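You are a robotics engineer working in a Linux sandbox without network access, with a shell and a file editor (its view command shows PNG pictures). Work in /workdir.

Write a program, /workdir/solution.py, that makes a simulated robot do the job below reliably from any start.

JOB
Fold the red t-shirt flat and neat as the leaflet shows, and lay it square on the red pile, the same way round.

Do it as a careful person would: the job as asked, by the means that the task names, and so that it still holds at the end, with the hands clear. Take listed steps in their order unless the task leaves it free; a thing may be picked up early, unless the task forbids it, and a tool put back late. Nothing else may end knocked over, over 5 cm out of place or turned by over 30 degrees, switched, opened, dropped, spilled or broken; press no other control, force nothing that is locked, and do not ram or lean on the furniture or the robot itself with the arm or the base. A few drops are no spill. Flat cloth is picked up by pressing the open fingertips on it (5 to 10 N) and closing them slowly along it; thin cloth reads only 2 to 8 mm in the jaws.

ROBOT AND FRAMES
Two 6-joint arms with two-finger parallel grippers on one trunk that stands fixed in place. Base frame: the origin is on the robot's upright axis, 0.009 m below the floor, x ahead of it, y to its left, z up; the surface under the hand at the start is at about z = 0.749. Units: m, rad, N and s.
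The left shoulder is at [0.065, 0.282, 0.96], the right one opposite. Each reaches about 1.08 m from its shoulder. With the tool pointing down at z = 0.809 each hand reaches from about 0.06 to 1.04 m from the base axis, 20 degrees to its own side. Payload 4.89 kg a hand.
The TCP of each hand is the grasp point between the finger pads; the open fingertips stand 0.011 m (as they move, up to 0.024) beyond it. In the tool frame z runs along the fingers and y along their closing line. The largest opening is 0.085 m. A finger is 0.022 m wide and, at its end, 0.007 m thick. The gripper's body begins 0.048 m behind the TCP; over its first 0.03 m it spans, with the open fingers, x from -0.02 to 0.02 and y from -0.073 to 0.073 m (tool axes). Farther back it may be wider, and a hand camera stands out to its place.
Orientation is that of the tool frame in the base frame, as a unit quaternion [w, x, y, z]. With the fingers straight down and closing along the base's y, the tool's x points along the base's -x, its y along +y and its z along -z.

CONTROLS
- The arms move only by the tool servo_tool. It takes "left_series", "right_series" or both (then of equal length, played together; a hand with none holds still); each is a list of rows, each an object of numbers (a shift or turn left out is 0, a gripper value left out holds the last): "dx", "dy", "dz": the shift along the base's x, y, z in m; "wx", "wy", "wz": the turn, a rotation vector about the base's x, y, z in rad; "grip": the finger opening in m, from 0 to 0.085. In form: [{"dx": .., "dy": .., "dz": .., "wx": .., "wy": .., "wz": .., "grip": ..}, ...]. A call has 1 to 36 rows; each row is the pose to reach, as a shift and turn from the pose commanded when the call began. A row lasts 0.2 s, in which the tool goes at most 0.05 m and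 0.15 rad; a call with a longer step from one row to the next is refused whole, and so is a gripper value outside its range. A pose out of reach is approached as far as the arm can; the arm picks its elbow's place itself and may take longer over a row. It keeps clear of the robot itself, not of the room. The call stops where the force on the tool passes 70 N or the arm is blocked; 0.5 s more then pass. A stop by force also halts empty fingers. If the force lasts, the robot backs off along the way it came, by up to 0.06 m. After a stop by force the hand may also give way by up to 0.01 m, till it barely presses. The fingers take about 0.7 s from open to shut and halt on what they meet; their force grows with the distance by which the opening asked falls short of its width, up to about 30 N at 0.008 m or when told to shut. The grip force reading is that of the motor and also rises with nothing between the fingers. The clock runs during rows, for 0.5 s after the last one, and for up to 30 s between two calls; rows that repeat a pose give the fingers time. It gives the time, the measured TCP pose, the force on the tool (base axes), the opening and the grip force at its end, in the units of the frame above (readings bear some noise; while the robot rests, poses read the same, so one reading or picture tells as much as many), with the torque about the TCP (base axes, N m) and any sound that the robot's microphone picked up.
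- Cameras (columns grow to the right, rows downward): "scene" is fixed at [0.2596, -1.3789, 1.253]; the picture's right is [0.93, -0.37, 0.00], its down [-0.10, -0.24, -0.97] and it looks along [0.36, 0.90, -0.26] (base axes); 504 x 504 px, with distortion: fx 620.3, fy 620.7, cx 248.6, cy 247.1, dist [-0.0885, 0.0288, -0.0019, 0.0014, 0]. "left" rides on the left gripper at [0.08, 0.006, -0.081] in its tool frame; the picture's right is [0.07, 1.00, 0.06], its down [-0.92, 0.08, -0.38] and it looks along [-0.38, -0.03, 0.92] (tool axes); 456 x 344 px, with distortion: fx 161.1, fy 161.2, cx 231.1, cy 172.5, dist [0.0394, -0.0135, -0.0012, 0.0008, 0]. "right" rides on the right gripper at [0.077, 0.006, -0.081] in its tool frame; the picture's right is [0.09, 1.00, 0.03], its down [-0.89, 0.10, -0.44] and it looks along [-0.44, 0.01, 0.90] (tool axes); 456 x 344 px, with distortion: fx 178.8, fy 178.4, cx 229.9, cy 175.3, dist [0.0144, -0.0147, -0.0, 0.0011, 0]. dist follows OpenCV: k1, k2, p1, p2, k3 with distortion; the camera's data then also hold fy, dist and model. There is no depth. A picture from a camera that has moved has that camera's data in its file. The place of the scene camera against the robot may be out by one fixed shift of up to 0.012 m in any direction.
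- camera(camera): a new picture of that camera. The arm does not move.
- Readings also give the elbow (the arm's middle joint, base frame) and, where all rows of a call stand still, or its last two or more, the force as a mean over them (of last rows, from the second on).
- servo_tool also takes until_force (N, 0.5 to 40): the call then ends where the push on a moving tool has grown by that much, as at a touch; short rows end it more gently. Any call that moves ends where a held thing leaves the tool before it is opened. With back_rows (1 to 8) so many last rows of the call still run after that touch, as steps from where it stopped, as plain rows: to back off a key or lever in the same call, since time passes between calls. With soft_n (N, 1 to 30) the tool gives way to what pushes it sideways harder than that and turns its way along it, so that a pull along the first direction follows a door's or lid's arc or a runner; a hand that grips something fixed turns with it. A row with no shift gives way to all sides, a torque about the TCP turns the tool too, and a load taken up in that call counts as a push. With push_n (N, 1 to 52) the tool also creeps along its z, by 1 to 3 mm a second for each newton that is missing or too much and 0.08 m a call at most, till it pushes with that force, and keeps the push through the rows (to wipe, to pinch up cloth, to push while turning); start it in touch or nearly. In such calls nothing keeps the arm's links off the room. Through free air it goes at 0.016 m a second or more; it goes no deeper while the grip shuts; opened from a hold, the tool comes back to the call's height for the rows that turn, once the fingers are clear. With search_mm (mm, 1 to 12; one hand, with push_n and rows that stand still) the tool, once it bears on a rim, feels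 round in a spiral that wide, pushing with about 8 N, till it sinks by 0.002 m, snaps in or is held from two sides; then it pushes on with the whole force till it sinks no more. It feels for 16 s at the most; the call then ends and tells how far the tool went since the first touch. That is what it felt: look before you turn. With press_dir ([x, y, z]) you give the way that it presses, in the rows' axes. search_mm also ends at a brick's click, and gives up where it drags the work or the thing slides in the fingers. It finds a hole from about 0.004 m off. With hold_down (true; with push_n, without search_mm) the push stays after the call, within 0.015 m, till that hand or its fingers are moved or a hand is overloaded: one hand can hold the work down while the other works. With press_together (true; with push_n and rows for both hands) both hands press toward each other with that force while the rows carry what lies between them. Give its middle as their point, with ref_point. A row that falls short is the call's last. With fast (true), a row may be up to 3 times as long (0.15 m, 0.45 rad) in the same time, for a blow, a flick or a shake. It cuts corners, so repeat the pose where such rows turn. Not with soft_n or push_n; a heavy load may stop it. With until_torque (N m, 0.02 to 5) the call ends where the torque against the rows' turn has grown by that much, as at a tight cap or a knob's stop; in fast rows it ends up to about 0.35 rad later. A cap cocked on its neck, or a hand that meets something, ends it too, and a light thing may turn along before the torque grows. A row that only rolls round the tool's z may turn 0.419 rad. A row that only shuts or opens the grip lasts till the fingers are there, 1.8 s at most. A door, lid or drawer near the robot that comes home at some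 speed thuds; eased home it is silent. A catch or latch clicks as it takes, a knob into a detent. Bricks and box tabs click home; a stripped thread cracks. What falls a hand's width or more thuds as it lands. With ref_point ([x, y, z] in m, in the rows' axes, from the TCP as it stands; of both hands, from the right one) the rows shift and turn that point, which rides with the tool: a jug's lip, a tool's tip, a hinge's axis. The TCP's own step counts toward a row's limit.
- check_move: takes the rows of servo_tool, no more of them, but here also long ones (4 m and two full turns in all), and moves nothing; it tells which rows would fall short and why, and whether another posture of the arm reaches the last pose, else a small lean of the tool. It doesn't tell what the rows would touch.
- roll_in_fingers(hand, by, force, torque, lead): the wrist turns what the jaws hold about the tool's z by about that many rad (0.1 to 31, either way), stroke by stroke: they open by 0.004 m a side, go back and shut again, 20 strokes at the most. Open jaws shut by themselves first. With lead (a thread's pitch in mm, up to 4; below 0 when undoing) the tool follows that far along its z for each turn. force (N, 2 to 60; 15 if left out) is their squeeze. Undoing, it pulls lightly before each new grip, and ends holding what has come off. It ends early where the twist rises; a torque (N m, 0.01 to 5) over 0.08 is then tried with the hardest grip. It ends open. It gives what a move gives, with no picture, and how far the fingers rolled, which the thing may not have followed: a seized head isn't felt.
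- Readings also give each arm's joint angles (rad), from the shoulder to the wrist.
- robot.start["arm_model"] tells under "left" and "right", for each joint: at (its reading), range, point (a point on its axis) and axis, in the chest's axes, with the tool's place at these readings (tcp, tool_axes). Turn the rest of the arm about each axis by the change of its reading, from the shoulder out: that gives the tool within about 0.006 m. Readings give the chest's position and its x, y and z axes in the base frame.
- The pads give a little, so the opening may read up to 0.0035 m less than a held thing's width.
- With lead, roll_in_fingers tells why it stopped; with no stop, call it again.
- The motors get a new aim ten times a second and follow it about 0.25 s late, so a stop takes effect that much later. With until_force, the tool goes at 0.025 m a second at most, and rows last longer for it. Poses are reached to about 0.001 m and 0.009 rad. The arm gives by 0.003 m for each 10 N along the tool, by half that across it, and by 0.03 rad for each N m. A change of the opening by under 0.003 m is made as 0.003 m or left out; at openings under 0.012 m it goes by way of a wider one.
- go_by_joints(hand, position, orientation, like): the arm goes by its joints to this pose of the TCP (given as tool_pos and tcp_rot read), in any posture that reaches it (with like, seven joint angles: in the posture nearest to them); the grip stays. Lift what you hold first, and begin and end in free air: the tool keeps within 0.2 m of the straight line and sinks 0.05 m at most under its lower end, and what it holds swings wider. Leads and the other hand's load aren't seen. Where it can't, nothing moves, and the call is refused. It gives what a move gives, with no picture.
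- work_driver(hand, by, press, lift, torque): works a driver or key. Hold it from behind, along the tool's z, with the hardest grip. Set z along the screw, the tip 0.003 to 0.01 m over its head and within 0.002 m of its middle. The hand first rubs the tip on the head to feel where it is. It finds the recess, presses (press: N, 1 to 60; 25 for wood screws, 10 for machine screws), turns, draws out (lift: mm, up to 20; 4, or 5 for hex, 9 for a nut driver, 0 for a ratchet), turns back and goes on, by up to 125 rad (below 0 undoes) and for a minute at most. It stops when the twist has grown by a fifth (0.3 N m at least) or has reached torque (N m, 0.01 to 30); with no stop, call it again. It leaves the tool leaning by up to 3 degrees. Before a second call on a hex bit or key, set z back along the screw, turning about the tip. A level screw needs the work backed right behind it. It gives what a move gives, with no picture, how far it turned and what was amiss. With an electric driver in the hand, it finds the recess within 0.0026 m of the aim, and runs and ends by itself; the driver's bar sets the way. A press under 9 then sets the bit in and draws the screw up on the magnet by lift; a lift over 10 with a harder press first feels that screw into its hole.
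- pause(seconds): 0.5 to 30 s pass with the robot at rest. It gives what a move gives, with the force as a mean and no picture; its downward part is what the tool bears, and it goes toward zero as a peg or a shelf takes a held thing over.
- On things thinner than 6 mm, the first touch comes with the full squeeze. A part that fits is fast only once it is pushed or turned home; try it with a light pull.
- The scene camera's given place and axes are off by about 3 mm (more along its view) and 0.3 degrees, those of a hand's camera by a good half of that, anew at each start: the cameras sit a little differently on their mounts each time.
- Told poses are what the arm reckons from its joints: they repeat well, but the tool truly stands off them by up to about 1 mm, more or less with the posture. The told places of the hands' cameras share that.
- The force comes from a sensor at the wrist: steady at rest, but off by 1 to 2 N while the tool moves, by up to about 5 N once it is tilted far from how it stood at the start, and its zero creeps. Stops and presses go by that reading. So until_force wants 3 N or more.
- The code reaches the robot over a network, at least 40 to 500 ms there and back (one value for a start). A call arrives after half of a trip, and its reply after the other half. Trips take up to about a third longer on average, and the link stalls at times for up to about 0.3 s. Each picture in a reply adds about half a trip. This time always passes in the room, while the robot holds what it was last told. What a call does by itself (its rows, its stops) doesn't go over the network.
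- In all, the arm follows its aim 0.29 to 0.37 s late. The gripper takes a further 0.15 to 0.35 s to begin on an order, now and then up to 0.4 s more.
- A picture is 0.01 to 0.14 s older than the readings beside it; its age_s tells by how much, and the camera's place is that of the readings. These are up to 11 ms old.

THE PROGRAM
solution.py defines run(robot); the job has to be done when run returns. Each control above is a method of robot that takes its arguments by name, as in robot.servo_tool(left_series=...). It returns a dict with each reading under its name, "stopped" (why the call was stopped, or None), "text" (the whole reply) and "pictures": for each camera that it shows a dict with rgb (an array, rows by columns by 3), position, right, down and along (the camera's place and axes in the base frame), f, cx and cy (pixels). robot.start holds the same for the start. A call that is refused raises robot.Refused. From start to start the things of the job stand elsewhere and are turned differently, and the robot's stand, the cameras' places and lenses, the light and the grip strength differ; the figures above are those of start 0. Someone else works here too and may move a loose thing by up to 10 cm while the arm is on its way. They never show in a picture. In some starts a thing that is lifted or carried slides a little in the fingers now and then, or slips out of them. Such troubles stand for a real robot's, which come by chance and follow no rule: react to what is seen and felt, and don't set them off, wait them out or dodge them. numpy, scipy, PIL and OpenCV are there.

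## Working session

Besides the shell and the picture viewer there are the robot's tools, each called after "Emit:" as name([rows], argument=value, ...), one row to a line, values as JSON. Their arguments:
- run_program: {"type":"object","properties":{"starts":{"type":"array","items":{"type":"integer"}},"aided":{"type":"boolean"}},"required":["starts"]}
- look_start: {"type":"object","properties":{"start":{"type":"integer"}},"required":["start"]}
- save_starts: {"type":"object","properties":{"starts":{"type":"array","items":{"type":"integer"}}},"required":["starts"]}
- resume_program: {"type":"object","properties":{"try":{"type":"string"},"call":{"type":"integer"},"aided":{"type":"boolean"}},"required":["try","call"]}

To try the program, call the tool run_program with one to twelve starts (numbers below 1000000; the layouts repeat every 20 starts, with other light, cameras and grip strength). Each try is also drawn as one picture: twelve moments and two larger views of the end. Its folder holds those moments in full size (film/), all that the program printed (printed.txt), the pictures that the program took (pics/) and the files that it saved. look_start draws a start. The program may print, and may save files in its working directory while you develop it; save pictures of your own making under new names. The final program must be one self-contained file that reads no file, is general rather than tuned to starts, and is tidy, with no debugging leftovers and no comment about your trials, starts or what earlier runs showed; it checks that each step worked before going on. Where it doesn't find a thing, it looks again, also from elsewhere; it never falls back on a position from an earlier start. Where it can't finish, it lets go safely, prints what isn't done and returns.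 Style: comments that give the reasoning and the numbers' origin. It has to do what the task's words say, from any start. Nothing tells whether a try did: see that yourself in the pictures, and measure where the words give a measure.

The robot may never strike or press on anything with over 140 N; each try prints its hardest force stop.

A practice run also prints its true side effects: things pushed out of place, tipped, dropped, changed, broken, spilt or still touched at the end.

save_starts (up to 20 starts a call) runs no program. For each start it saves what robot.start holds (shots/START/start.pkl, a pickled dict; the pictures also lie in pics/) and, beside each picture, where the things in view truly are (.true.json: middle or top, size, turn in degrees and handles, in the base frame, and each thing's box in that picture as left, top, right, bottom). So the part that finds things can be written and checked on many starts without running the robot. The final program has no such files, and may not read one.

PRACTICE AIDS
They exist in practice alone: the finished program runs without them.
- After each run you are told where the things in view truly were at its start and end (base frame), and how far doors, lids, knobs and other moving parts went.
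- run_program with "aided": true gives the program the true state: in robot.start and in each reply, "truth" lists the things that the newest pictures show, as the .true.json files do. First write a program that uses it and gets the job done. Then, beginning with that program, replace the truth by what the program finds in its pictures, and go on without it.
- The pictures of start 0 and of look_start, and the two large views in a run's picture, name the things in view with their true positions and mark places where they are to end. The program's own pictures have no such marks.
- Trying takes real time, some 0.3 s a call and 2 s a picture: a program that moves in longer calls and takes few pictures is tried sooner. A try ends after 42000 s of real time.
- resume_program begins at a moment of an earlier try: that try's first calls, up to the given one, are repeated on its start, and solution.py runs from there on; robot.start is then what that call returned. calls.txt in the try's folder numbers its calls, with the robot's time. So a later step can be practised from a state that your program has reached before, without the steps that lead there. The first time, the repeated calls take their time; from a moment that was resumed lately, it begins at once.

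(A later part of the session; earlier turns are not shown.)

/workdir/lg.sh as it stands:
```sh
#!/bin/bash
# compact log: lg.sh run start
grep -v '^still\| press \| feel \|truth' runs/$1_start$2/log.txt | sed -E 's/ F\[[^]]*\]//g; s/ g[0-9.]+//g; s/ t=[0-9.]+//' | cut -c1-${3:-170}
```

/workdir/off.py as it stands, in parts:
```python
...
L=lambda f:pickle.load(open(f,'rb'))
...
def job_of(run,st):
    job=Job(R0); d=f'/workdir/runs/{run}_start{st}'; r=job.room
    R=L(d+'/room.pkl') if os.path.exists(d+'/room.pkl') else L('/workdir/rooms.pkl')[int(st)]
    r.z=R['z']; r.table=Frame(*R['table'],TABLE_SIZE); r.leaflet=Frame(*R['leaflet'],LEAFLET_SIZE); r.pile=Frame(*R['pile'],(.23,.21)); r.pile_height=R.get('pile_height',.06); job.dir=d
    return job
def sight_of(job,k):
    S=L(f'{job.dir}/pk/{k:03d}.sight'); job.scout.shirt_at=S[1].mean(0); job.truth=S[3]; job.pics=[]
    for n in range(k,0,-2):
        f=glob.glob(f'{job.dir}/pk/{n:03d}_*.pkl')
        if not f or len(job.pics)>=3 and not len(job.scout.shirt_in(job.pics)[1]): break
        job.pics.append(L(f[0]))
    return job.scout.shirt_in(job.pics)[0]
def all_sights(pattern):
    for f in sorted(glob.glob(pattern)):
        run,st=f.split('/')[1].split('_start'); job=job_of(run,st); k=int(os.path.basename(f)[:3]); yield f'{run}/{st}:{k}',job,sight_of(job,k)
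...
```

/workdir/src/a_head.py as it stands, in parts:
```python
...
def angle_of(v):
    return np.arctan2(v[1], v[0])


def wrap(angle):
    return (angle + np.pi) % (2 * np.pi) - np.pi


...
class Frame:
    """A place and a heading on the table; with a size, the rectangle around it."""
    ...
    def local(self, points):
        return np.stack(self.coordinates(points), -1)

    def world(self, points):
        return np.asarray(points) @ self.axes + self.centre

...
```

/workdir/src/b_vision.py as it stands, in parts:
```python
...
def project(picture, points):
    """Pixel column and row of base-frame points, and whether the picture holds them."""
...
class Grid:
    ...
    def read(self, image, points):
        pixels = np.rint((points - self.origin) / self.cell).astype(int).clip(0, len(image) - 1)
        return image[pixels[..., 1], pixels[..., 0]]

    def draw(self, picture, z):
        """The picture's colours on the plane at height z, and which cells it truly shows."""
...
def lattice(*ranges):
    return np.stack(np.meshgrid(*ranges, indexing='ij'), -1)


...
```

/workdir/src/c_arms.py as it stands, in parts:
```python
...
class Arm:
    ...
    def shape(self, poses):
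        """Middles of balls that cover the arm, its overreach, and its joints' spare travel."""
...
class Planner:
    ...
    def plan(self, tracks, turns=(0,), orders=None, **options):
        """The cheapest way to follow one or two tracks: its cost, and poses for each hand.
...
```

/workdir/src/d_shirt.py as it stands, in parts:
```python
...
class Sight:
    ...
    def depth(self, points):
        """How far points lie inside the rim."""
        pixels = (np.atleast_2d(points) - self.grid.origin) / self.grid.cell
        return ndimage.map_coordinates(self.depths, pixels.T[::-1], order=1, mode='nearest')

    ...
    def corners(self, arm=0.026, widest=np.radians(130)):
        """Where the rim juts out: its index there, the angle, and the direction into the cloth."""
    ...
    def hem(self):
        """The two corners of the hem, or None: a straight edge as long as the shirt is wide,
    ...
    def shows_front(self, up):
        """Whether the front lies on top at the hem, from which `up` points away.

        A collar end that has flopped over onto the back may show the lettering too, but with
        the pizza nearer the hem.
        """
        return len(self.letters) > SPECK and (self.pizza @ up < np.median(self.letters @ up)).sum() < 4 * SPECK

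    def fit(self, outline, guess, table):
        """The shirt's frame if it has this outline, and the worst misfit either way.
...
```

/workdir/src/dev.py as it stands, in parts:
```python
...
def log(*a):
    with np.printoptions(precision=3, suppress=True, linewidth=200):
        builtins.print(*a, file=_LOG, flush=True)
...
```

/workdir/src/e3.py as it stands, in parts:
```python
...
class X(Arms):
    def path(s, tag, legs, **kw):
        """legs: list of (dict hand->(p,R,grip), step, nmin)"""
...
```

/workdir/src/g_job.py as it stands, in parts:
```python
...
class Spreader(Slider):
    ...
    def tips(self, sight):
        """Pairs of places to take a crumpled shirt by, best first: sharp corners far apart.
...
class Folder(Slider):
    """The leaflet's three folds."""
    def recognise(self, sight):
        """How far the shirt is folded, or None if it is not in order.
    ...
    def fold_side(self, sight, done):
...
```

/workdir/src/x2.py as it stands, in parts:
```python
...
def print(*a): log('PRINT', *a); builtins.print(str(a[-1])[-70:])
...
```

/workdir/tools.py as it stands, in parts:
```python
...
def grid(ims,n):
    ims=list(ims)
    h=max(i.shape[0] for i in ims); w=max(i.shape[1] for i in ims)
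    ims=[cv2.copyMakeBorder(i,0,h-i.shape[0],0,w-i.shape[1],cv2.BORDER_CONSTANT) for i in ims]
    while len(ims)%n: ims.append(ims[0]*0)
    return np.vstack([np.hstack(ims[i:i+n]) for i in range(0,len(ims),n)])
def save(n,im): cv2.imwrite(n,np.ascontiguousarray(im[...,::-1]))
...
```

```bash
cd /workdir && cat > t19.py <<'EOF'
from off import *
import re,json
C={227:(.837,-.111,.945,.033),207:(.843,-.181,.952,-.037),18:(.839,-.115,.945,.031),415:(.86,-.049,.939,.112),219:(.932,-.037,.975,.138),507:(.779,-.258,.887,-.114),642:(.557,-.034,.489,.133)}
C.update({307:C[227],627:C[227],638:C[18],615:C[415]}); TT=L('truths.pkl')
for d in sorted(glob.glob('runs/0[34][0-9]_*'))[::-1]:
    run,st=d[5:8],int(d.split('start')[1].split('_')[0])
    T=TT.get(st,{}).get('red t-shirt')
    if T: c=np.array(T[0]['own_corners'])[2:,:2]
    elif st in C: c=np.reshape(C[st],(2,2))
    else: continue
    F=Frame(c[0],angle_of(c[1]-c[0]))
    try:
        job=job_of(run,st); ks=sorted(int(os.path.basename(f)[:3]) for f in glob.glob(job.dir+'/pk/*.sight')); s=sight_of(job,ks[0])
        a2=cv2.contourArea(L(f'{job.dir}/pk/{ks[1]:03d}.sight')[1].astype('f4'))
        line=[l for l in open(job.dir+'/log.txt') if '] pinch' in l][0]
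    except Exception as e: continue
    P=[np.array(m.split(),float) for m in re.findall(r'[lr]:\[([^]]*)\]',line)]; W=re.findall(r' w([0-9.]+)',line)
    spots,inw=job.spreader.tips(s)[0]; k=np.argmin(F.local(spots)[:,0]); j=np.argmin([F.local(p[:2])[0] for p in P])
    ang=[[a for q,a,i in s.corners(widest=np.radians(148)) if np.allclose(i,w)][0] for w in inw]
    print(run,st,'OK ' if a2>.1 else 'BAD','tcp',(F.local(P[j][:2])*1e3).round(),'spot',(F.local(spots[k])*1e3).round(),'dir',round(np.degrees(wrap(angle_of(inw[k])-F.angle))),'ang',round(np.degrees(ang[k])),round(np.degrees(ang[1-k])),W[j],'z',round((P[j][2]-job.room.z)*1e3))
EOF
python3 t19.py
```

```text
049 642 OK  tcp [  2. -28.] spot [  4. -28.] dir 7 ang 134 81 0.0036 z 26
049 638 BAD tcp [  9. -14.] spot [  8. -21.] dir 10 ang 132 92 0.0066 z 31
049 627 OK  tcp [ -3. -25.] spot [  0. -22.] dir 8 ang 131 84 0.0032 z 24
049 615 BAD tcp [  3. -20.] spot [  5. -19.] dir 6 ang 126 97 0.0068 z 32
049 507 BAD tcp [  4. -22.] spot [  5. -22.] dir 10 ang 130 87 0.0044 z 31
049 415 BAD tcp [  2. -19.] spot [  5. -19.] dir 11 ang 127 91 0.0035 z 32
049 307 OK  tcp [  1. -23.] spot [  3. -21.] dir 8 ang 128 95 0.0028 z 28
049 227 BAD tcp [  4. -22.] spot [  5. -20.] dir 10 ang 130 86 0.0041 z 31
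049 219 OK  tcp [9. 1.] spot [  9. -12.] dir -49 ang 126 96 0.0023 z 31
049 207 BAD tcp [  4. -23.] spot [  6. -21.] dir 9 ang 131 96 0.0042 z 31
049 18 OK  tcp [  8. -11.] spot [  7. -20.] dir 10 ang 132 89 0.0053 z 31
048 638 BAD tcp [  9. -13.] spot [ 10. -15.] dir -46 ang 128 91 0.0046 z 31
048 627 OK  tcp [  16. -104.] spot [  2. -17.] dir -46 ang 129 82 0.0032 z 30
042 615 OK  tcp [  3. -19.] spot [  5. -19.] dir 7 ang 128 93 0.0056 z 31
042 415 BAD tcp [  3. -20.] spot [  4. -19.] dir 9 ang 125 93 0.0035 z 32
042 207 BAD tcp [  5. -25.] spot [  6. -24.] dir 10 ang 131 100 0.0042 z 31
041 39 OK  tcp [ -3. -21.] spot [  0. -20.] dir 8 ang 129 91 0.0032 z 25
040 7 OK  tcp [  2. -19.] spot [  3. -18.] dir 8 ang 126 89 0.0031 z 30
040 415 BAD tcp [  3. -20.] spot [  4. -19.] dir 10 ang 123 93 0.0035 z 32
040 39 OK  tcp [ -2. -21.] spot [  0. -20.] dir 7 ang 128 91 0.0032 z 27
040 38 OK  tcp [  3. -13.] spot [  7. -10.] dir -50 ang 126 96 0.0023 z 30
040 247 BAD tcp [97. 96.] spot [  21. -101.] dir 2 ang 111 99 0.0036 z 26
040 227 BAD tcp [  3. -22.] spot [  5. -21.] dir 11 ang 129 88 0.0041 z 31
040 207 BAD tcp [  21. -101.] spot [  6. -23.] dir 8 ang 134 97 0.0072 z 32
040 201 BAD tcp [ 234. -360.] spot [  4. -19.] dir 6 ang 128 84 0.0035 z 27
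040 18 BAD tcp [  5. -19.] spot [  6. -19.] dir 9 ang 131 91 0.0068 z 31
040 11 OK  tcp [ -1. -22.] spot [  2. -21.] dir 9 ang 125 88 0.0028 z 28
034 415 BAD tcp [  3. -20.] spot [  5. -20.] dir 11 ang 125 91 0.0035 z 31
```

```bash
cd /workdir && cat > t20.py <<'EOF'
from off import *
S={}
for name,job,s in all_sights('runs/04[1289]_*/pk/*.sight'):
    if s is None: continue
    S[name]=dict(rim=s.rim,pizza=s.pizza,letters=s.letters,area=s.area)
    h=s.hem()
    if h is None: continue
    F=Frame(h.mean(0),angle_of(h[1]-h[0])+np.pi/2); w=np.linalg.norm(h[1]-h[0])
    g=lattice(np.linspace(.03,.14,12),np.linspace(-.13,.13,27)); fill=(s.depth(F.world(g.reshape(-1,2)))>0).mean()
    G=F.world(lattice(np.arange(.55,-.05,-.004),np.arange(.3,-.3,-.004))); p=min(job.pics,key=lambda p:-(s.grid.draw(p,job.room.z)[1]&s.mask).sum())
    im=s.grid.read(s.grid.draw(p,job.room.z+.004)[0],G).astype('u1').copy()
    S[name].update(hem=h,fill=fill,w=w,im=im,front=s.shows_front(F.axes[0]),length=F.local(s.rim)[:,0].max())
pickle.dump(S,open('S.pkl','wb'))
EOF
python3 t20.py; cat > t21.py <<'EOF'
from off import *
S=L('S.pkl'); H={k:v for k,v in S.items() if 'hem' in v and (v['length']<.43 or v['fill']<.97)}; print(len(S),len(H)); ims=[]
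for k,v in sorted(H.items(),key=lambda kv:(min(kv[1]['fill'],.98),kv[1]['front'])):
    im=v['im']; cv2.putText(im,k,(2,10),0,.35,(255,255,0)); cv2.putText(im,f"{v['fill']:.2f} w{v['w']:.2f} {'F' if v['front'] else 'b'} {len(v['pizza'])}",(2,22),0,.35,(255,255,255)); ims.append(im)
tools.save('v/a.png',tools.grid(ims,12))
EOF
python3 t21.py
```

```text
460 108
```

View /workdir/v/a.png

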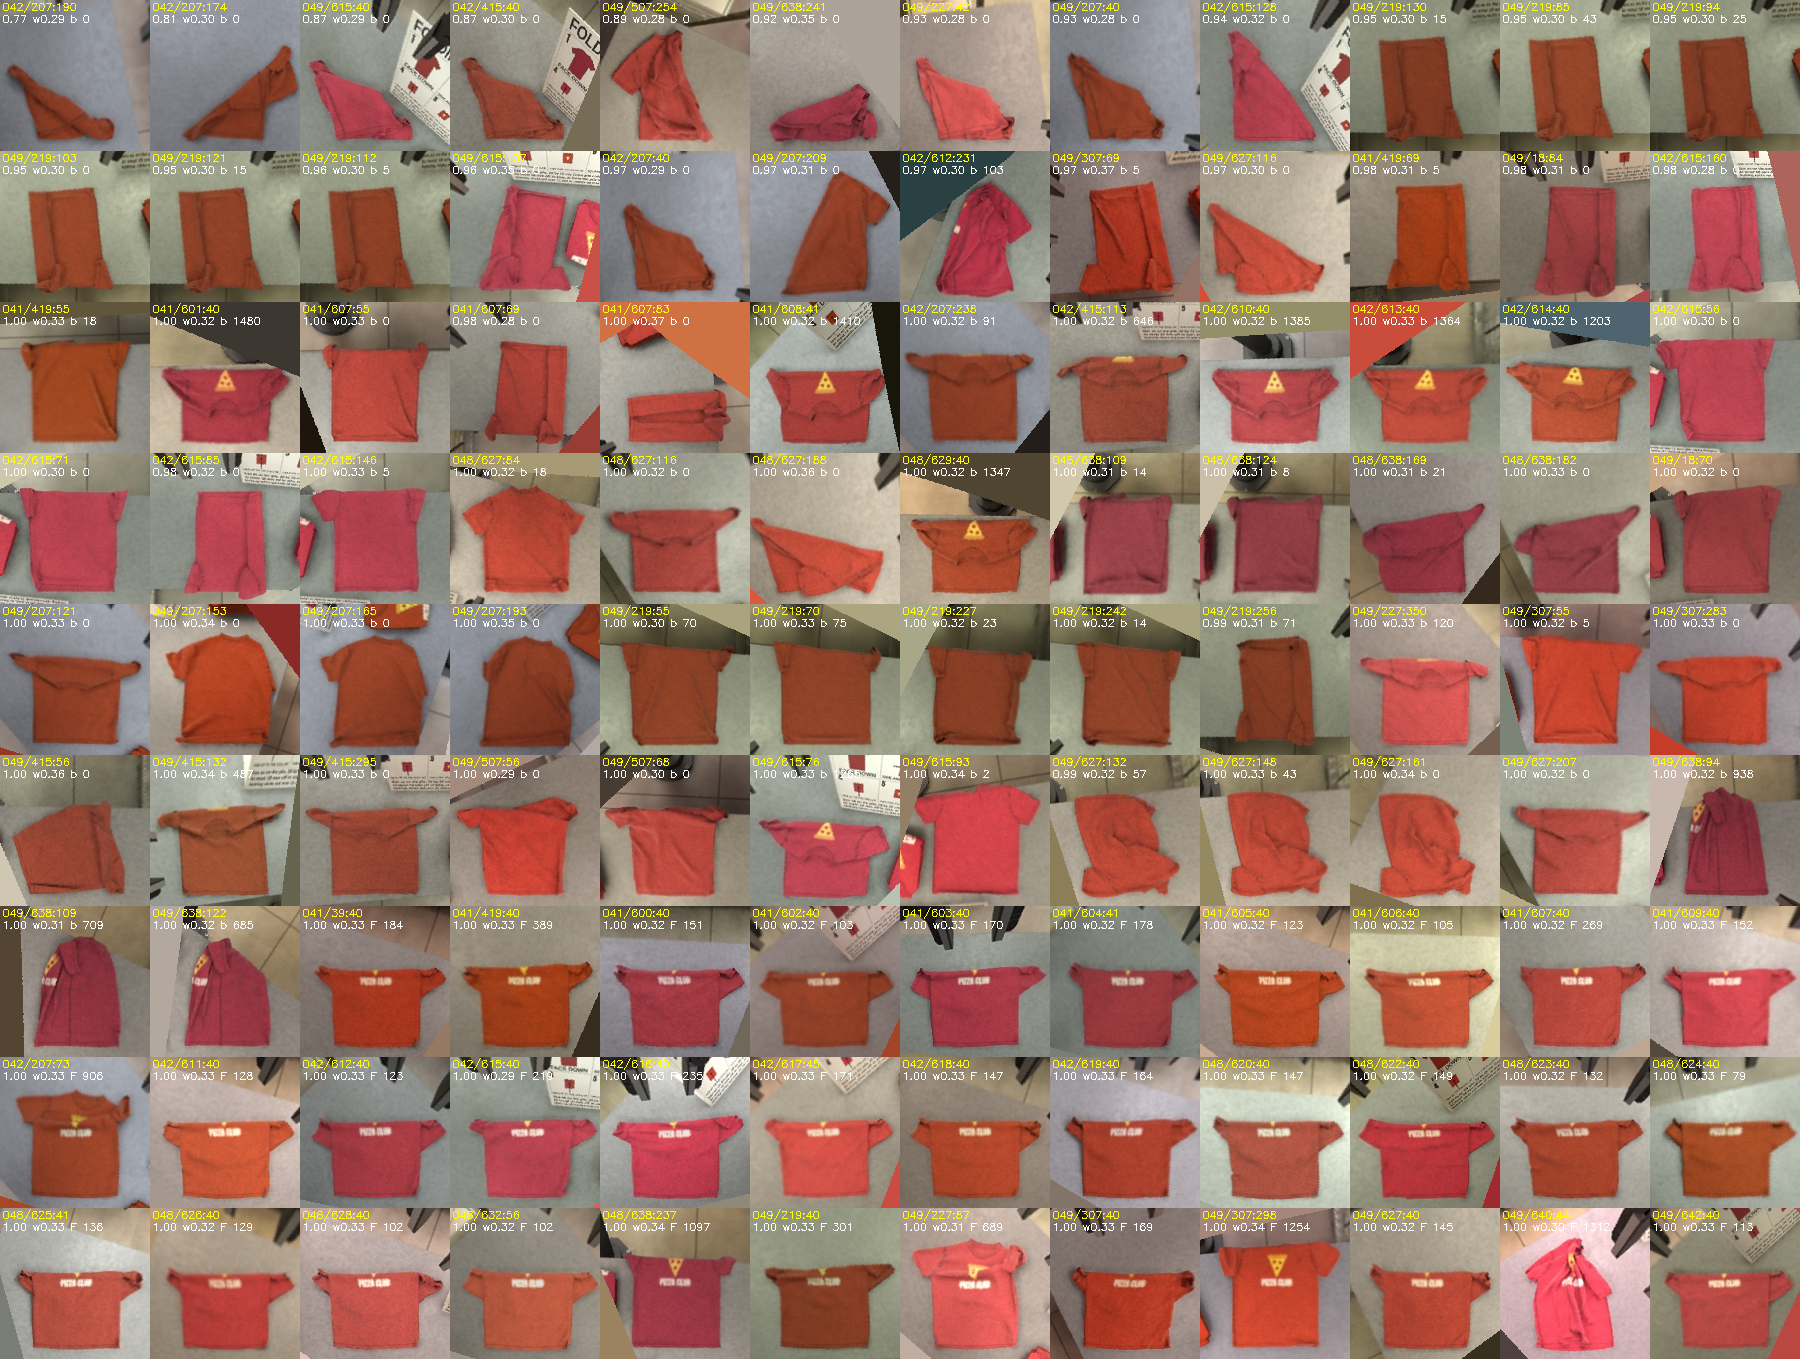

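```bash
cd /workdir && cat > t21.py <<'EOF'
from off import *
S=L('S.pkl'); K=list(S)
for i,k in enumerate(K):
    v=S[k]
    if 'hem' in v and v['fill']>.985 and v['length']<.41 and len(v['letters'])<150 and len(v['pizza'])<700:
        n=S[K[i+1]]; print(k,round(v['length'],3),len(v['pizza']),'->',K[i+1],round(n['area'],3),n.get('front'),len(n['pizza']))
EOF
python3 t21.py; cat dec.py
```

```text
041/419:55 0.399 18 -> 041/419:69 0.111 False 5
041/607:55 0.39 0 -> 041/607:69 0.104 False 0
041/607:83 0.195 0 -> 041/607:96 0.09 None 0
042/207:238 0.344 91 -> 042/415:24 0.029 None 194
042/415:113 0.34 646 -> 042/415:129 0.142 None 0
042/615:56 0.406 0 -> 042/615:71 0.143 False 0
042/615:71 0.407 0 -> 042/615:85 0.114 False 0
048/627:116 0.325 0 -> 048/627:132 0.149 True 1469
048/627:188 0.286 0 -> 048/627:206 0.143 True 1427
048/638:109 0.376 14 -> 048/638:124 0.12 False 8
048/638:124 0.373 8 -> 048/638:140 0.095 None 13
048/638:169 0.338 21 -> 048/638:182 0.107 False 0
048/638:182 0.336 0 -> 048/638:199 0.149 True 1337
049/207:121 0.352 0 -> 049/207:137 0.155 True 1320
049/219:55 0.4 70 -> 049/219:70 0.138 False 75
049/219:70 0.405 75 -> 049/219:85 0.104 False 43
049/219:227 0.384 23 -> 049/219:242 0.137 False 14
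049/219:242 0.401 14 -> 049/219:256 0.112 False 71
049/227:350 0.333 120 -> 049/307:24 0.03 None 282
049/307:283 0.342 0 -> 049/307:298 0.155 True 1254
049/415:56 0.364 0 -> 049/415:71 0.139 None 0
049/415:132 0.354 487 -> 049/415:148 0.161 False 0
049/415:295 0.343 0 -> 049/507:24 0.029 None 307
049/507:56 0.375 0 -> 049/507:68 0.119 False 0
049/507:68 0.341 0 -> 049/507:83 0.165 False 0
049/627:132 0.398 57 -> 049/627:148 0.122 False 43
049/627:148 0.406 43 -> 049/627:161 0.123 False 0
049/627:161 0.397 0 -> 049/627:177 0.107 None 0
049/627:207 0.344 0 -> 049/627:228 0.05 None 0
"""dec.py SRC globs: lay_by_hem decisions on saved sights"""
import sys,re,time
exec(open('/workdir/off.py').read().replace('/src/','/'+sys.argv[1]+'/'))
class Stop(Exception): pass
def lift(self,sight,plan,layers,frame,by):
    h=sight.hem(); a=angle_of(h[1]-h[0]) if h is not None else 0
    raise Stop(by,frame.centre,round(np.degrees(frame.angle))%360,'free',round(float(self.room.free(frame.world(OUTLINE)).min()),3),'skew',[round(np.degrees(wrap(2*(t[0,3]-a))/2)) for t in plan.values()],'lean',[round(np.degrees(np.linalg.norm(t[0,4:]))) for t in plan.values()])
Spreader.lift=lift
def slide(self,sight,plan,*a): raise Stop('slide',[(t[-1]-t[0])[[0,1,3]] for t in plan.values()])
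Fingers.slide=slide
def pinch(self,*a): raise Stop('one hand')
Fingers.pinch=pinch
for g in sys.argv[2:]:
  for d in sorted(glob.glob(g)):
    run,st=d.split('/')[1].split('_start')
    for k in re.findall(r'^sight (\d+).*\n(?:fit.*\n)*>> lay_by_hem',open(d+'/log.txt').read(),re.M):
        job=job_of(run,st); s=sight_of(job,int(k)); t=time.time()
        if s.hem() is None: print(st,k,'no hem'); continue
        try: job.spreader.lay_by_hem(s,s.hem()); print(st,k,'stays')
        except (Stop,GiveUp) as e: print(st,k,*e.args,round(time.time()-t),'s',flush=True)
```

```bash
cd /workdir && python3 - <<'EOF'
s=open('dec.py').read()
s=s.replace("for t in plan.values()])\nSpreader","for t in plan.values()],'end',[np.degrees(frame.axes@t[-1,4:]*[1,-np.sign(frame.local(t[-1,:2])[1])]).round().astype(int).tolist() for t in plan.values()])\nSpreader")
open('dec.py','w').write(s)
EOF
export OMP_NUM_THREADS=1; (python3 dec.py src 'runs/049_start[23]*7' 'runs/049_start615' > d1.txt &  python3 dec.py src 'runs/049_start627' 'runs/049_start219' runs/049_start507 runs/049_start415 runs/049_start18 > d2.txt; wait); cat d1.txt d2.txt
```

```text
Still running in the background as job /tmp/bash_jobs.1000/8dba5d6c5c41 (pid 21281).
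```

```bash
cd /workdir && cat d1.txt d2.txt; cat land.py
```

```text
207 40 hem [ 0.797 -0.102] 125 free -0.073 skew [0, 0] lean [24, 16] end [[-58, 9], [2, -29]] 44 s
207 73 hem [ 0.8  -0.19] 250 free -0.011 skew [88, 40] lean [24, 32] end [[-18, -31], [24, 0]] 16 s
207 121 hem [ 0.811 -0.11 ] 120 free -0.056 skew [0, 0] lean [4, 9] end [[-57, 13], [3, -30]] 21 s
207 137 hem [ 0.8  -0.19] 250 free -0.011 skew [88, 0] lean [48, 32] end [[24, 0], [-18, -31]] 14 s
207 153 slide [array([-0.011, -0.049,  0.   ]), array([-0.011, -0.049,  0.   ])] 27 s
207 165 hem [ 0.8  -0.19] 250 free -0.011 skew [0, 0] lean [40, 16] end [[-18, -31], [24, 0]] 17 s
207 209 hem [ 0.811 -0.11 ] 120 free -0.056 skew [0, 40] lean [24, 4] end [[-57, 13], [3, -30]] 34 s
227 42 hem [ 0.767 -0.056] 135 free -0.081 skew [-40, 0] lean [16, 32] end [[-46, 1], [-4, -28]] 69 s
227 87 hem [ 0.796 -0.12 ] 245 free 0.001 skew [0, 0] lean [4, 9] end [[24, 0], [-33, -34]] 23 s
227 278 hem [ 0.731 -0.093] 230 free -0.102 skew [0, 40] lean [40, 24] end [[6, -30], [-32, 14]] 18 s
227 291 hem [ 0.731 -0.093] 230 free -0.102 skew [0, 40] lean [40, 32] end [[6, -30], [-32, 14]] 18 s
307 40 hem [ 0.717 -0.109] 145 free -0.081 skew [0, 0] lean [4, 4] end [[-46, -4], [0, -1]] 69 s
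307 283 hem [ 0.765 -0.06 ] 135 free -0.075 skew [-40, 0] lean [4, 9] end [[-46, 0], [-1, -28]] 112 s
307 298 hem [ 0.785 -0.113] 245 free -0.007 skew [88, 0] lean [40, 32] end [[24, 0], [-26, -28]] 11 s
615 40 hem [0.704 0.021] 124 free -0.089 skew [0, 0] lean [4, 9] end [[-31, -16], [1, -9]] 45 s
615 76 hem [0.704 0.021] 124 free -0.089 skew [0, 0] lean [4, 4] end [[-31, -16], [1, -9]] 44 s
627 40 hem [ 0.72  -0.106] 146 free -0.081 skew [0, 0] lean [4, 4] end [[-46, -4], [17, -24]] 65 s
627 69 hem [ 0.759 -0.059] 136 free -0.081 skew [-40, 40] lean [4, 16] end [[-46, 0], [-1, -28]] 83 s
627 84 hem [ 0.792 -0.124] 246 free 0.004 skew [-40, 66] lean [4, 24] end [[-26, -29], [24, 0]] 20 s
627 116 hem [ 0.759 -0.059] 136 free -0.081 skew [-40, 0] lean [4, 9] end [[-46, 0], [-1, -28]] 80 s
627 132 hem [ 0.767 -0.058] 136 free -0.075 skew [88, 0] lean [40, 16] end [[-46, 0], [-4, -28]] 69 s
627 207 hem [ 0.76  -0.067] 135 free -0.075 skew [-40, 0] lean [4, 4] end [[-46, 0], [-1, -28]] 114 s
219 40 hem [ 0.836 -0.054] 180 free -0.111 skew [0, 0] lean [4, 4] end [[-43, 16], [-31, 9]] 20 s
219 55 hem [ 0.836 -0.054] 180 free -0.111 skew [-40, 66] lean [40, 40] end [[-31, 9], [-43, 16]] 28 s
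219 212 hem [ 0.836 -0.054] 180 free -0.111 skew [0, 0] lean [24, 16] end [[-43, 16], [-31, 9]] 23 s
219 227 hem [ 0.836 -0.054] 180 free -0.111 skew [-40, 66] lean [32, 32] end [[-31, 9], [-43, 16]] 27 s
507 56 slide [array([-0.213,  0.004,  0.419]), array([-0.154, -0.034,  0.419])] 68 s
507 68 hem [ 0.756 -0.272] 250 free 0.001 skew [0, -88] lean [4, 32] end [[-6, -25], [24, 0]] 37 s
415 56 hem [0.729 0.032] 129 free -0.075 skew [0, -88] lean [4, 32] end [[-13, -14], [-28, -17]] 46 s
415 132 hem [0.75  0.082] 224 free -0.114 skew [0, 0] lean [4, 4] end [[-2, -27], [-46, -1]] 8 s
18 54 no hem
exec(open('/workdir/off.py').read())
for i in map(int,sys.argv[1:]):
    job=job_room(i); r=job.room; pl=job.scout.planner; print('room',i,'pile angle',round(np.degrees(r.pile.angle)))
    steps=[(functools.partial(side_tracks,side=s),side_skews(s)) for s in (1,-1)]+[(hem_tracks,{}),(lift_tracks,{})]
    for a in r.headings(15):
        try: P=job.spreader.folding_places([a])
        except Exception as e: continue
        c,plan,F=pl.best(P,lambda F:lay_tracks(F,r.z),pressed=())
        if not plan: continue
        lean=[round(np.degrees(t[-1,4:]@F.axes[0])) for t in plan.values()]
        sp=F.world([(BITE-TOP,s*(HALF_WIDTH-BITE)) for s in (1,-1)])
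        take=min(pl.plan(take_tracks(UNMOVED,r.z,sp,w@F.axes))[0] for w in (FROM_HEM,FROM_SIDES))
        print(' ',round(np.degrees(a)),'cost',round(c,1),F.centre,'free',round(r.free(F.world(OUTLINE)).min(),3),'lean',lean,'steps',[round(min(pl.plan(s(F,r.z),**h)[0],99),1) for s,h in steps],'retake',round(min(take,99),1))
```

```bash
cd /workdir && for s in 615 415 18 207 507; do echo == $s; ./lg.sh 049 $s 150 | sed -n '/>> fold_hem/,/>> shake\|take_off/p' | grep -v '0.367\|0.527\|^pile\|let_go\|^>>'| head -26; done; python3 sights.py 5 0.3 0.0016 runs/049_start615/pk/{121,134,147,160,175}.sight runs/049_start507/pk/{083,097,123,137,154}.sight  runs/049_start18/pk/{098,111,125}.sight runs/049_start307/pk/{096,125}.sight
```

```text
== 615
#128 [4469 +2.5] slide l:[0.785 0.131 0.764] w0.0853 r:[0.742 -0.145 0.761] w0.0853 
slide [0.689 0.013] 119.0 [0.728 0.024] 81.0
sight 134 [0.724 0.008] 0.0912
fit [0.486 0.207] 0.024 [0.724 0.011] 81.0
#141 [4741 +2.6] slide l:[0.84 0.258 0.761] w0.0853 r:[0.7 -0.032 0.762] w0.0853 
slide [0.724 0.011] 81.0 [0.756 0.128] 57.0
sight 147 [0.757 0.123] 0.092
fit [0.486 0.207] 0.028 [0.757 0.121] 58.0
#154 [5073 +2.5] slide l:[0.873 0.054 0.761] w0.0859 r:[0.644 -0.029 0.762] w0.0853 
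slide [0.757 0.121] 58.0 [0.799 0.04 ] 10.0
sight 160 [0.798 0.045] 0.0895
fit [0.486 0.207] 0.034 [0.791 0.042] 11.7
#166 [5322 +2.8] pinch l:[0.571 0.065 0.775] w0.0031 r:[0.615 -0.036 0.774] w0.004 
#167 [5602 +8.1] fold l:[0.82 0.114 0.943] w0.0031 r:[0.843 0.004 0.936] w0.0037 
#168 [5718 +2.8] fold l:[0.99 0.15 0.799] w0.0028 r:[1.006 0.036 0.795] w0.0037 
sight 175 [0.918 0.068] 0.0444
fit [0.236 0.207] 0.026 [0.802 0.04 ] 14.0
toe 4.3 [[8, 23, 26, 23, 23, 23, 6, 15, 18, 15, 15], [16, 28, 16, 4, 6, 14, 11, 11, 23, 23, 23]]
#183 [6131 +3.0] pinch l:[0.817 0.125 0.779] w0.0068 r:[0.854 -0.031 0.78] w0.0071 
#185 [6305 +3.9] put_on_pile l:[0.971 0.172 1.064] w0.0065 r:[0.997 0.007 1.057] w0.0059 
#186 [6650 +8.0] put_on_pile l:[0.486 -0.233 1.078] w0.0059 r:[0.642 -0.205 1.079] w0.0047 
#187 [6985 +8.0] put_on_pile l:[0.454 -0.336 1.002] w0.0053 r:[0.608 -0.277 1.005] w0.0047 
#188 [7332 +6.3] put_on_pile l:[0.386 -0.182 0.847] w0.0053 r:[0.54 -0.118 0.848] w0.0047 
PRINT On the pile: the print is 27 mm off, the cloth juts out by 21 mm.
== 415
#197 [6483 +8.3] slide l:[0.677 0.089 0.766] w0.0853 r:[0.836 0.043 0.764] w0.0853 
#198 [6744 +5.7] slide l:[0.872 0.239 0.765] w0.0853 r:[0.753 0.122 0.764] w0.0856 
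slide [0.866 0.009] 225.0 [0.755 0.13 ] 57.0
sight 205 [0.773 0.121] 0.0809
fit [0.486 0.207] 0.05 [0.768 0.143] 79.8
== 18
#106 [3182 +3.9] slide l:[0.926 0.123 0.765] w0.0855 r:[0.718 -0.064 0.763] w0.0851 
slide [ 0.712 -0.057] 122.0 [0.799 0.032] 50.0
sight 112 [0.797 0.029] 0.0894
fit [0.486 0.207] 0.017 [0.793 0.025] 52.6
#119 [3315 +2.9] pinch l:[0.707 -0.182 0.778] w0.0042 r:[0.608 -0.107 0.777] w0.0042 
#120 [3422 +8.1] fold l:[0.813 -0.041 0.937] w0.0034 r:[0.704 0.024 0.935] w0.0034 
#121 [3555 +8.1] fold l:[0.946 0.145 0.89] w0.0034 r:[0.842 0.192 0.89] w0.0034 
#122 [3635 +4.9] fold l:[0.972 0.188 0.794] w0.0034 r:[0.872 0.228 0.797] w0.0034 
sight 129 [0.874 0.128] 0.047
fit [0.236 0.207] 0.025 [0.796 0.035] 47.6
toe 5.7 [[9, 23, 23, 23, 23, 23, 10, 1, 6, 3, 3], [7, 17, -17, 1, 1, 0, 11, 13, 23, 35, 26]]
#137 [3798 +2.9] pinch l:[0.755 0.11 0.781] w0.008 r:[0.877 0.004 0.781] w0.0068 
#139 [3931 +4.1] put_on_pile l:[0.862 0.237 1.067] w0.0072 r:[0.969 0.12 1.057] w0.0061 
#140 [4124 +8.1] put_on_pile l:[0.575 -0.139 1.077] w0.0068 r:[0.736 -0.122 1.08] w0.0061 
#141 [4381 +8.1] put_on_pile l:[0.441 -0.392 1.074] w0.0065 r:[0.579 -0.308 1.08] w0.0061 
#142 [4628 +8.2] put_on_pile l:[0.406 -0.346 0.928] w0.0065 r:[0.543 -0.251 0.928] w0.0061 
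#143 [4875 +4.7] put_on_pile l:[0.354 -0.277 0.849] w0.0065 r:[0.492 -0.184 0.851] w0.0061 
PRINT On the pile: the print is 13 mm off, the cloth juts out by 6 mm.
PRINT The shirt lies folded on the pile.
== 207
#260 [8965 +3.6] slide l:[0.866 0.009 0.764] w0.0855 r:[0.648 -0.171 0.762] w0.0855 
slide [ 0.792 -0.118] 120.0 [ 0.788 -0.075] 48.0
sight 266 [ 0.782 -0.088] 0.0876
PRINT Not done: folding the shirt and laying it on the pile (time).
== 507
#131 [3785 +3.4] slide l:[0.737 -0.03 0.751] w0.0865 r:[0.567 -0.252 0.756] w0.0851 
slide [ 0.805 -0.268] 257.0 [ 0.667 -0.185] 233.0
sight 137 [ 0.671 -0.183] 0.0937
fit [0.486 0.207] 0.019 [ 0.669 -0.186] 232.5
#143 [3921 +2.9] pinch l:[0.736 0.037 0.765] w0.002 r:[0.854 -0.051 0.767] w0.0024 
#144 [4076 +8.2] fold l:[0.617 -0.124 0.935] w0.002 r:[0.732 -0.219 0.934] w0.0024 
#145 [4253 +8.3] fold l:[0.483 -0.298 0.862] w0.002 r:[0.593 -0.392 0.86] w0.0024 
#146 [4438 +6.4] fold l:[0.461 -0.315 0.79] w0.002 r:[0.597 -0.405 0.79] w0.0024 
sight 154 [ 0.599 -0.28 ] 0.0469
fit [0.236 0.207] 0.015 [ 0.674 -0.183] 231.9
#163 [4957 +3.4] slide l:[0.709 -0.136 0.76] w0.0851 
slide [ 0.674 -0.183] 232.0 [ 0.785 -0.037] 232.0
sight 169 [ 0.709 -0.136] 0.0471
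fit [0.236 0.207] 0.014 [ 0.784 -0.039] 231.7
#175 [5092 +3.4] slide r:[0.629 -0.401 0.807] w0.086 
toe 3.2 [[-1, 15, 15, 15, 15, 15, 15, 15, 15, 15, 10], [9, 23, 23, 23, 23, 22, 28, 35, 25, 23, 23]]
#183 [5346 +3.0] pinch l:[0.704 -0.014 0.77] w0.0059 r:[0.824 -0.113 0.771] w0.0068 
#185 [5599 +4.7] put_on_pile l:[0.595 -0.141 1.056] w0.0053 r:[0.725 -0.248 1.058] w0.0064 
#186 [5950 +7.7] put_on_pile l:[0.574 -0.285 0.843] w0.0044 r:[0.51 -0.437 0.845] w0.0064 
PRINT On the pile: the print is 31 mm off, the cloth juts out by 21 mm.
```

View /workdir/v/a.png

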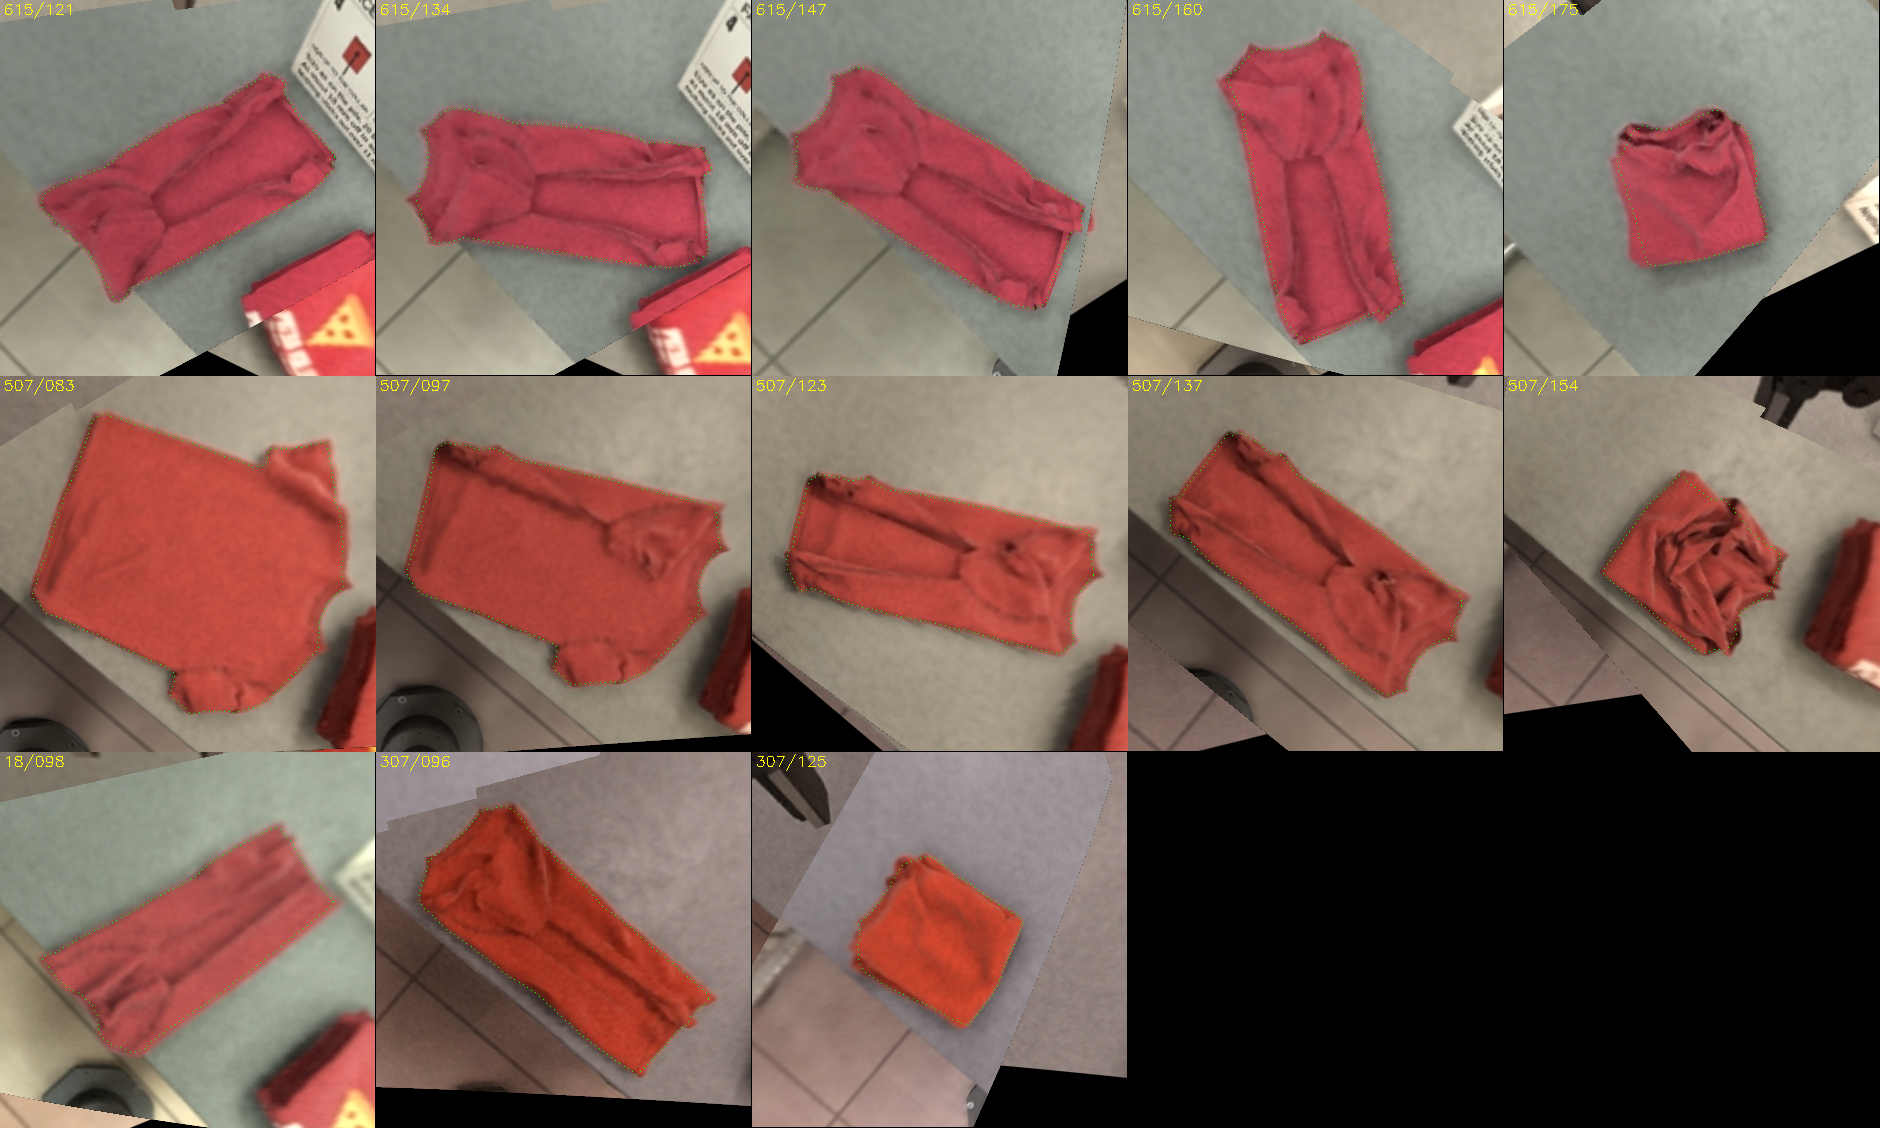

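```bash
cd /workdir && cat > t22.py <<'EOF'
from off import *
import re
class Stop(Exception): pass
def fold(self,sight,plan,layers): raise Stop(plan)
Folder.fold=fold
out=[]
for d in sorted(glob.glob('runs/04[1289]_*')):
    run,st=d.split('/')[1].split('_start'); txt=open(d+'/log.txt').read()
    for m in re.finditer(r'^sight (\d+).*\n((?:fit.*\n)+)>> fold_side.*\n(?!>> bring|PRINT)',txt,re.M):
        nx=re.search(r'^sight (\d+)',txt[m.end():],re.M)
        if not nx: continue
        fits=[(float(a),np.array(b.split(),float),float(c)) for a,b,c in re.findall(r'\] ([0-9.]+) \[([^]]*)\] ([-0-9.]+)',m[2])]; f=min(fits,key=lambda x:x[0])
        job=job_of(run,st); s=sight_of(job,int(m[1])); sh=job.shirt; sh.frame=Frame(f[1],np.radians(f[2])); sh.laid_by='hem'; sh.slides=1
        state=job.folder.recognise(s)
        if not state or len(state[0])>1: continue
        try: job.folder.fold_side(s,state[0]); continue
        except Stop as e: plan=e.args[0]
        except Exception as e: continue
        F=sh.frame; T=sorted(plan.values(),key=lambda t:F.local(t[0,:2])[0]); side=np.sign(F.local(T[0][0,:2])[1])
        info=[(round(side*np.degrees(wrap(2*(t[0,3]-F.angle-side*.6))/2+side*.6)),np.degrees(F.axes@t[0,4:]*[1,side]).round().astype(int).tolist(),np.degrees(F.axes@t[-1,4:]*[1,side]).round().astype(int).tolist()) for t in T]
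        s2=sight_of(job,int(nx[1]))
        G=F.world(lattice(np.arange(.02,-.29,-.0018),side*np.arange(.14,-.05,-.0018))); G=np.dstack([G,np.full(G.shape[:2],job.room.z+.01)])
        best=None
        for p in job.pics:
            c,r,ok=project(p,G); c,r=c.astype('f4'),r.astype('f4'); ok&=cv2.remap(p['hidden'],c,r,cv2.INTER_NEAREST)==0
            sc=ok.mean()**8*np.hypot(np.ptp(c),np.ptp(r))
            if not best or sc>best[0]: best=(sc,cv2.remap(p['rgb'],c,r,cv2.INTER_CUBIC))
        out.append((f'{run[1:]}/{st}:{m[1]}',info,best[1]))
pickle.dump(out,open('SF.pkl','wb'))
EOF
python3 t22.py; cat > t23.py <<'EOF'
from off import *
O=L('SF.pkl'); ims=[]; print(len(O))
for k,info,im in sorted(O,key=lambda o:(o[1][0][2][1]//10,o[1][0][0])):
    im=im.copy(); cv2.putText(im,k,(2,10),0,.33,(255,255,0)); cv2.putText(im,f'{info[0][0]} {info[0][1]}'.replace(', ',','),(2,22),0,.36,(255,255,255)); cv2.putText(im,f'{info[0][2]}',(2,35),0,.4,(255,255,255)); ims.append(im)
tools.save('v/a.png',tools.grid(ims,18))
EOF
python3 t23.py
```

```text
93
```

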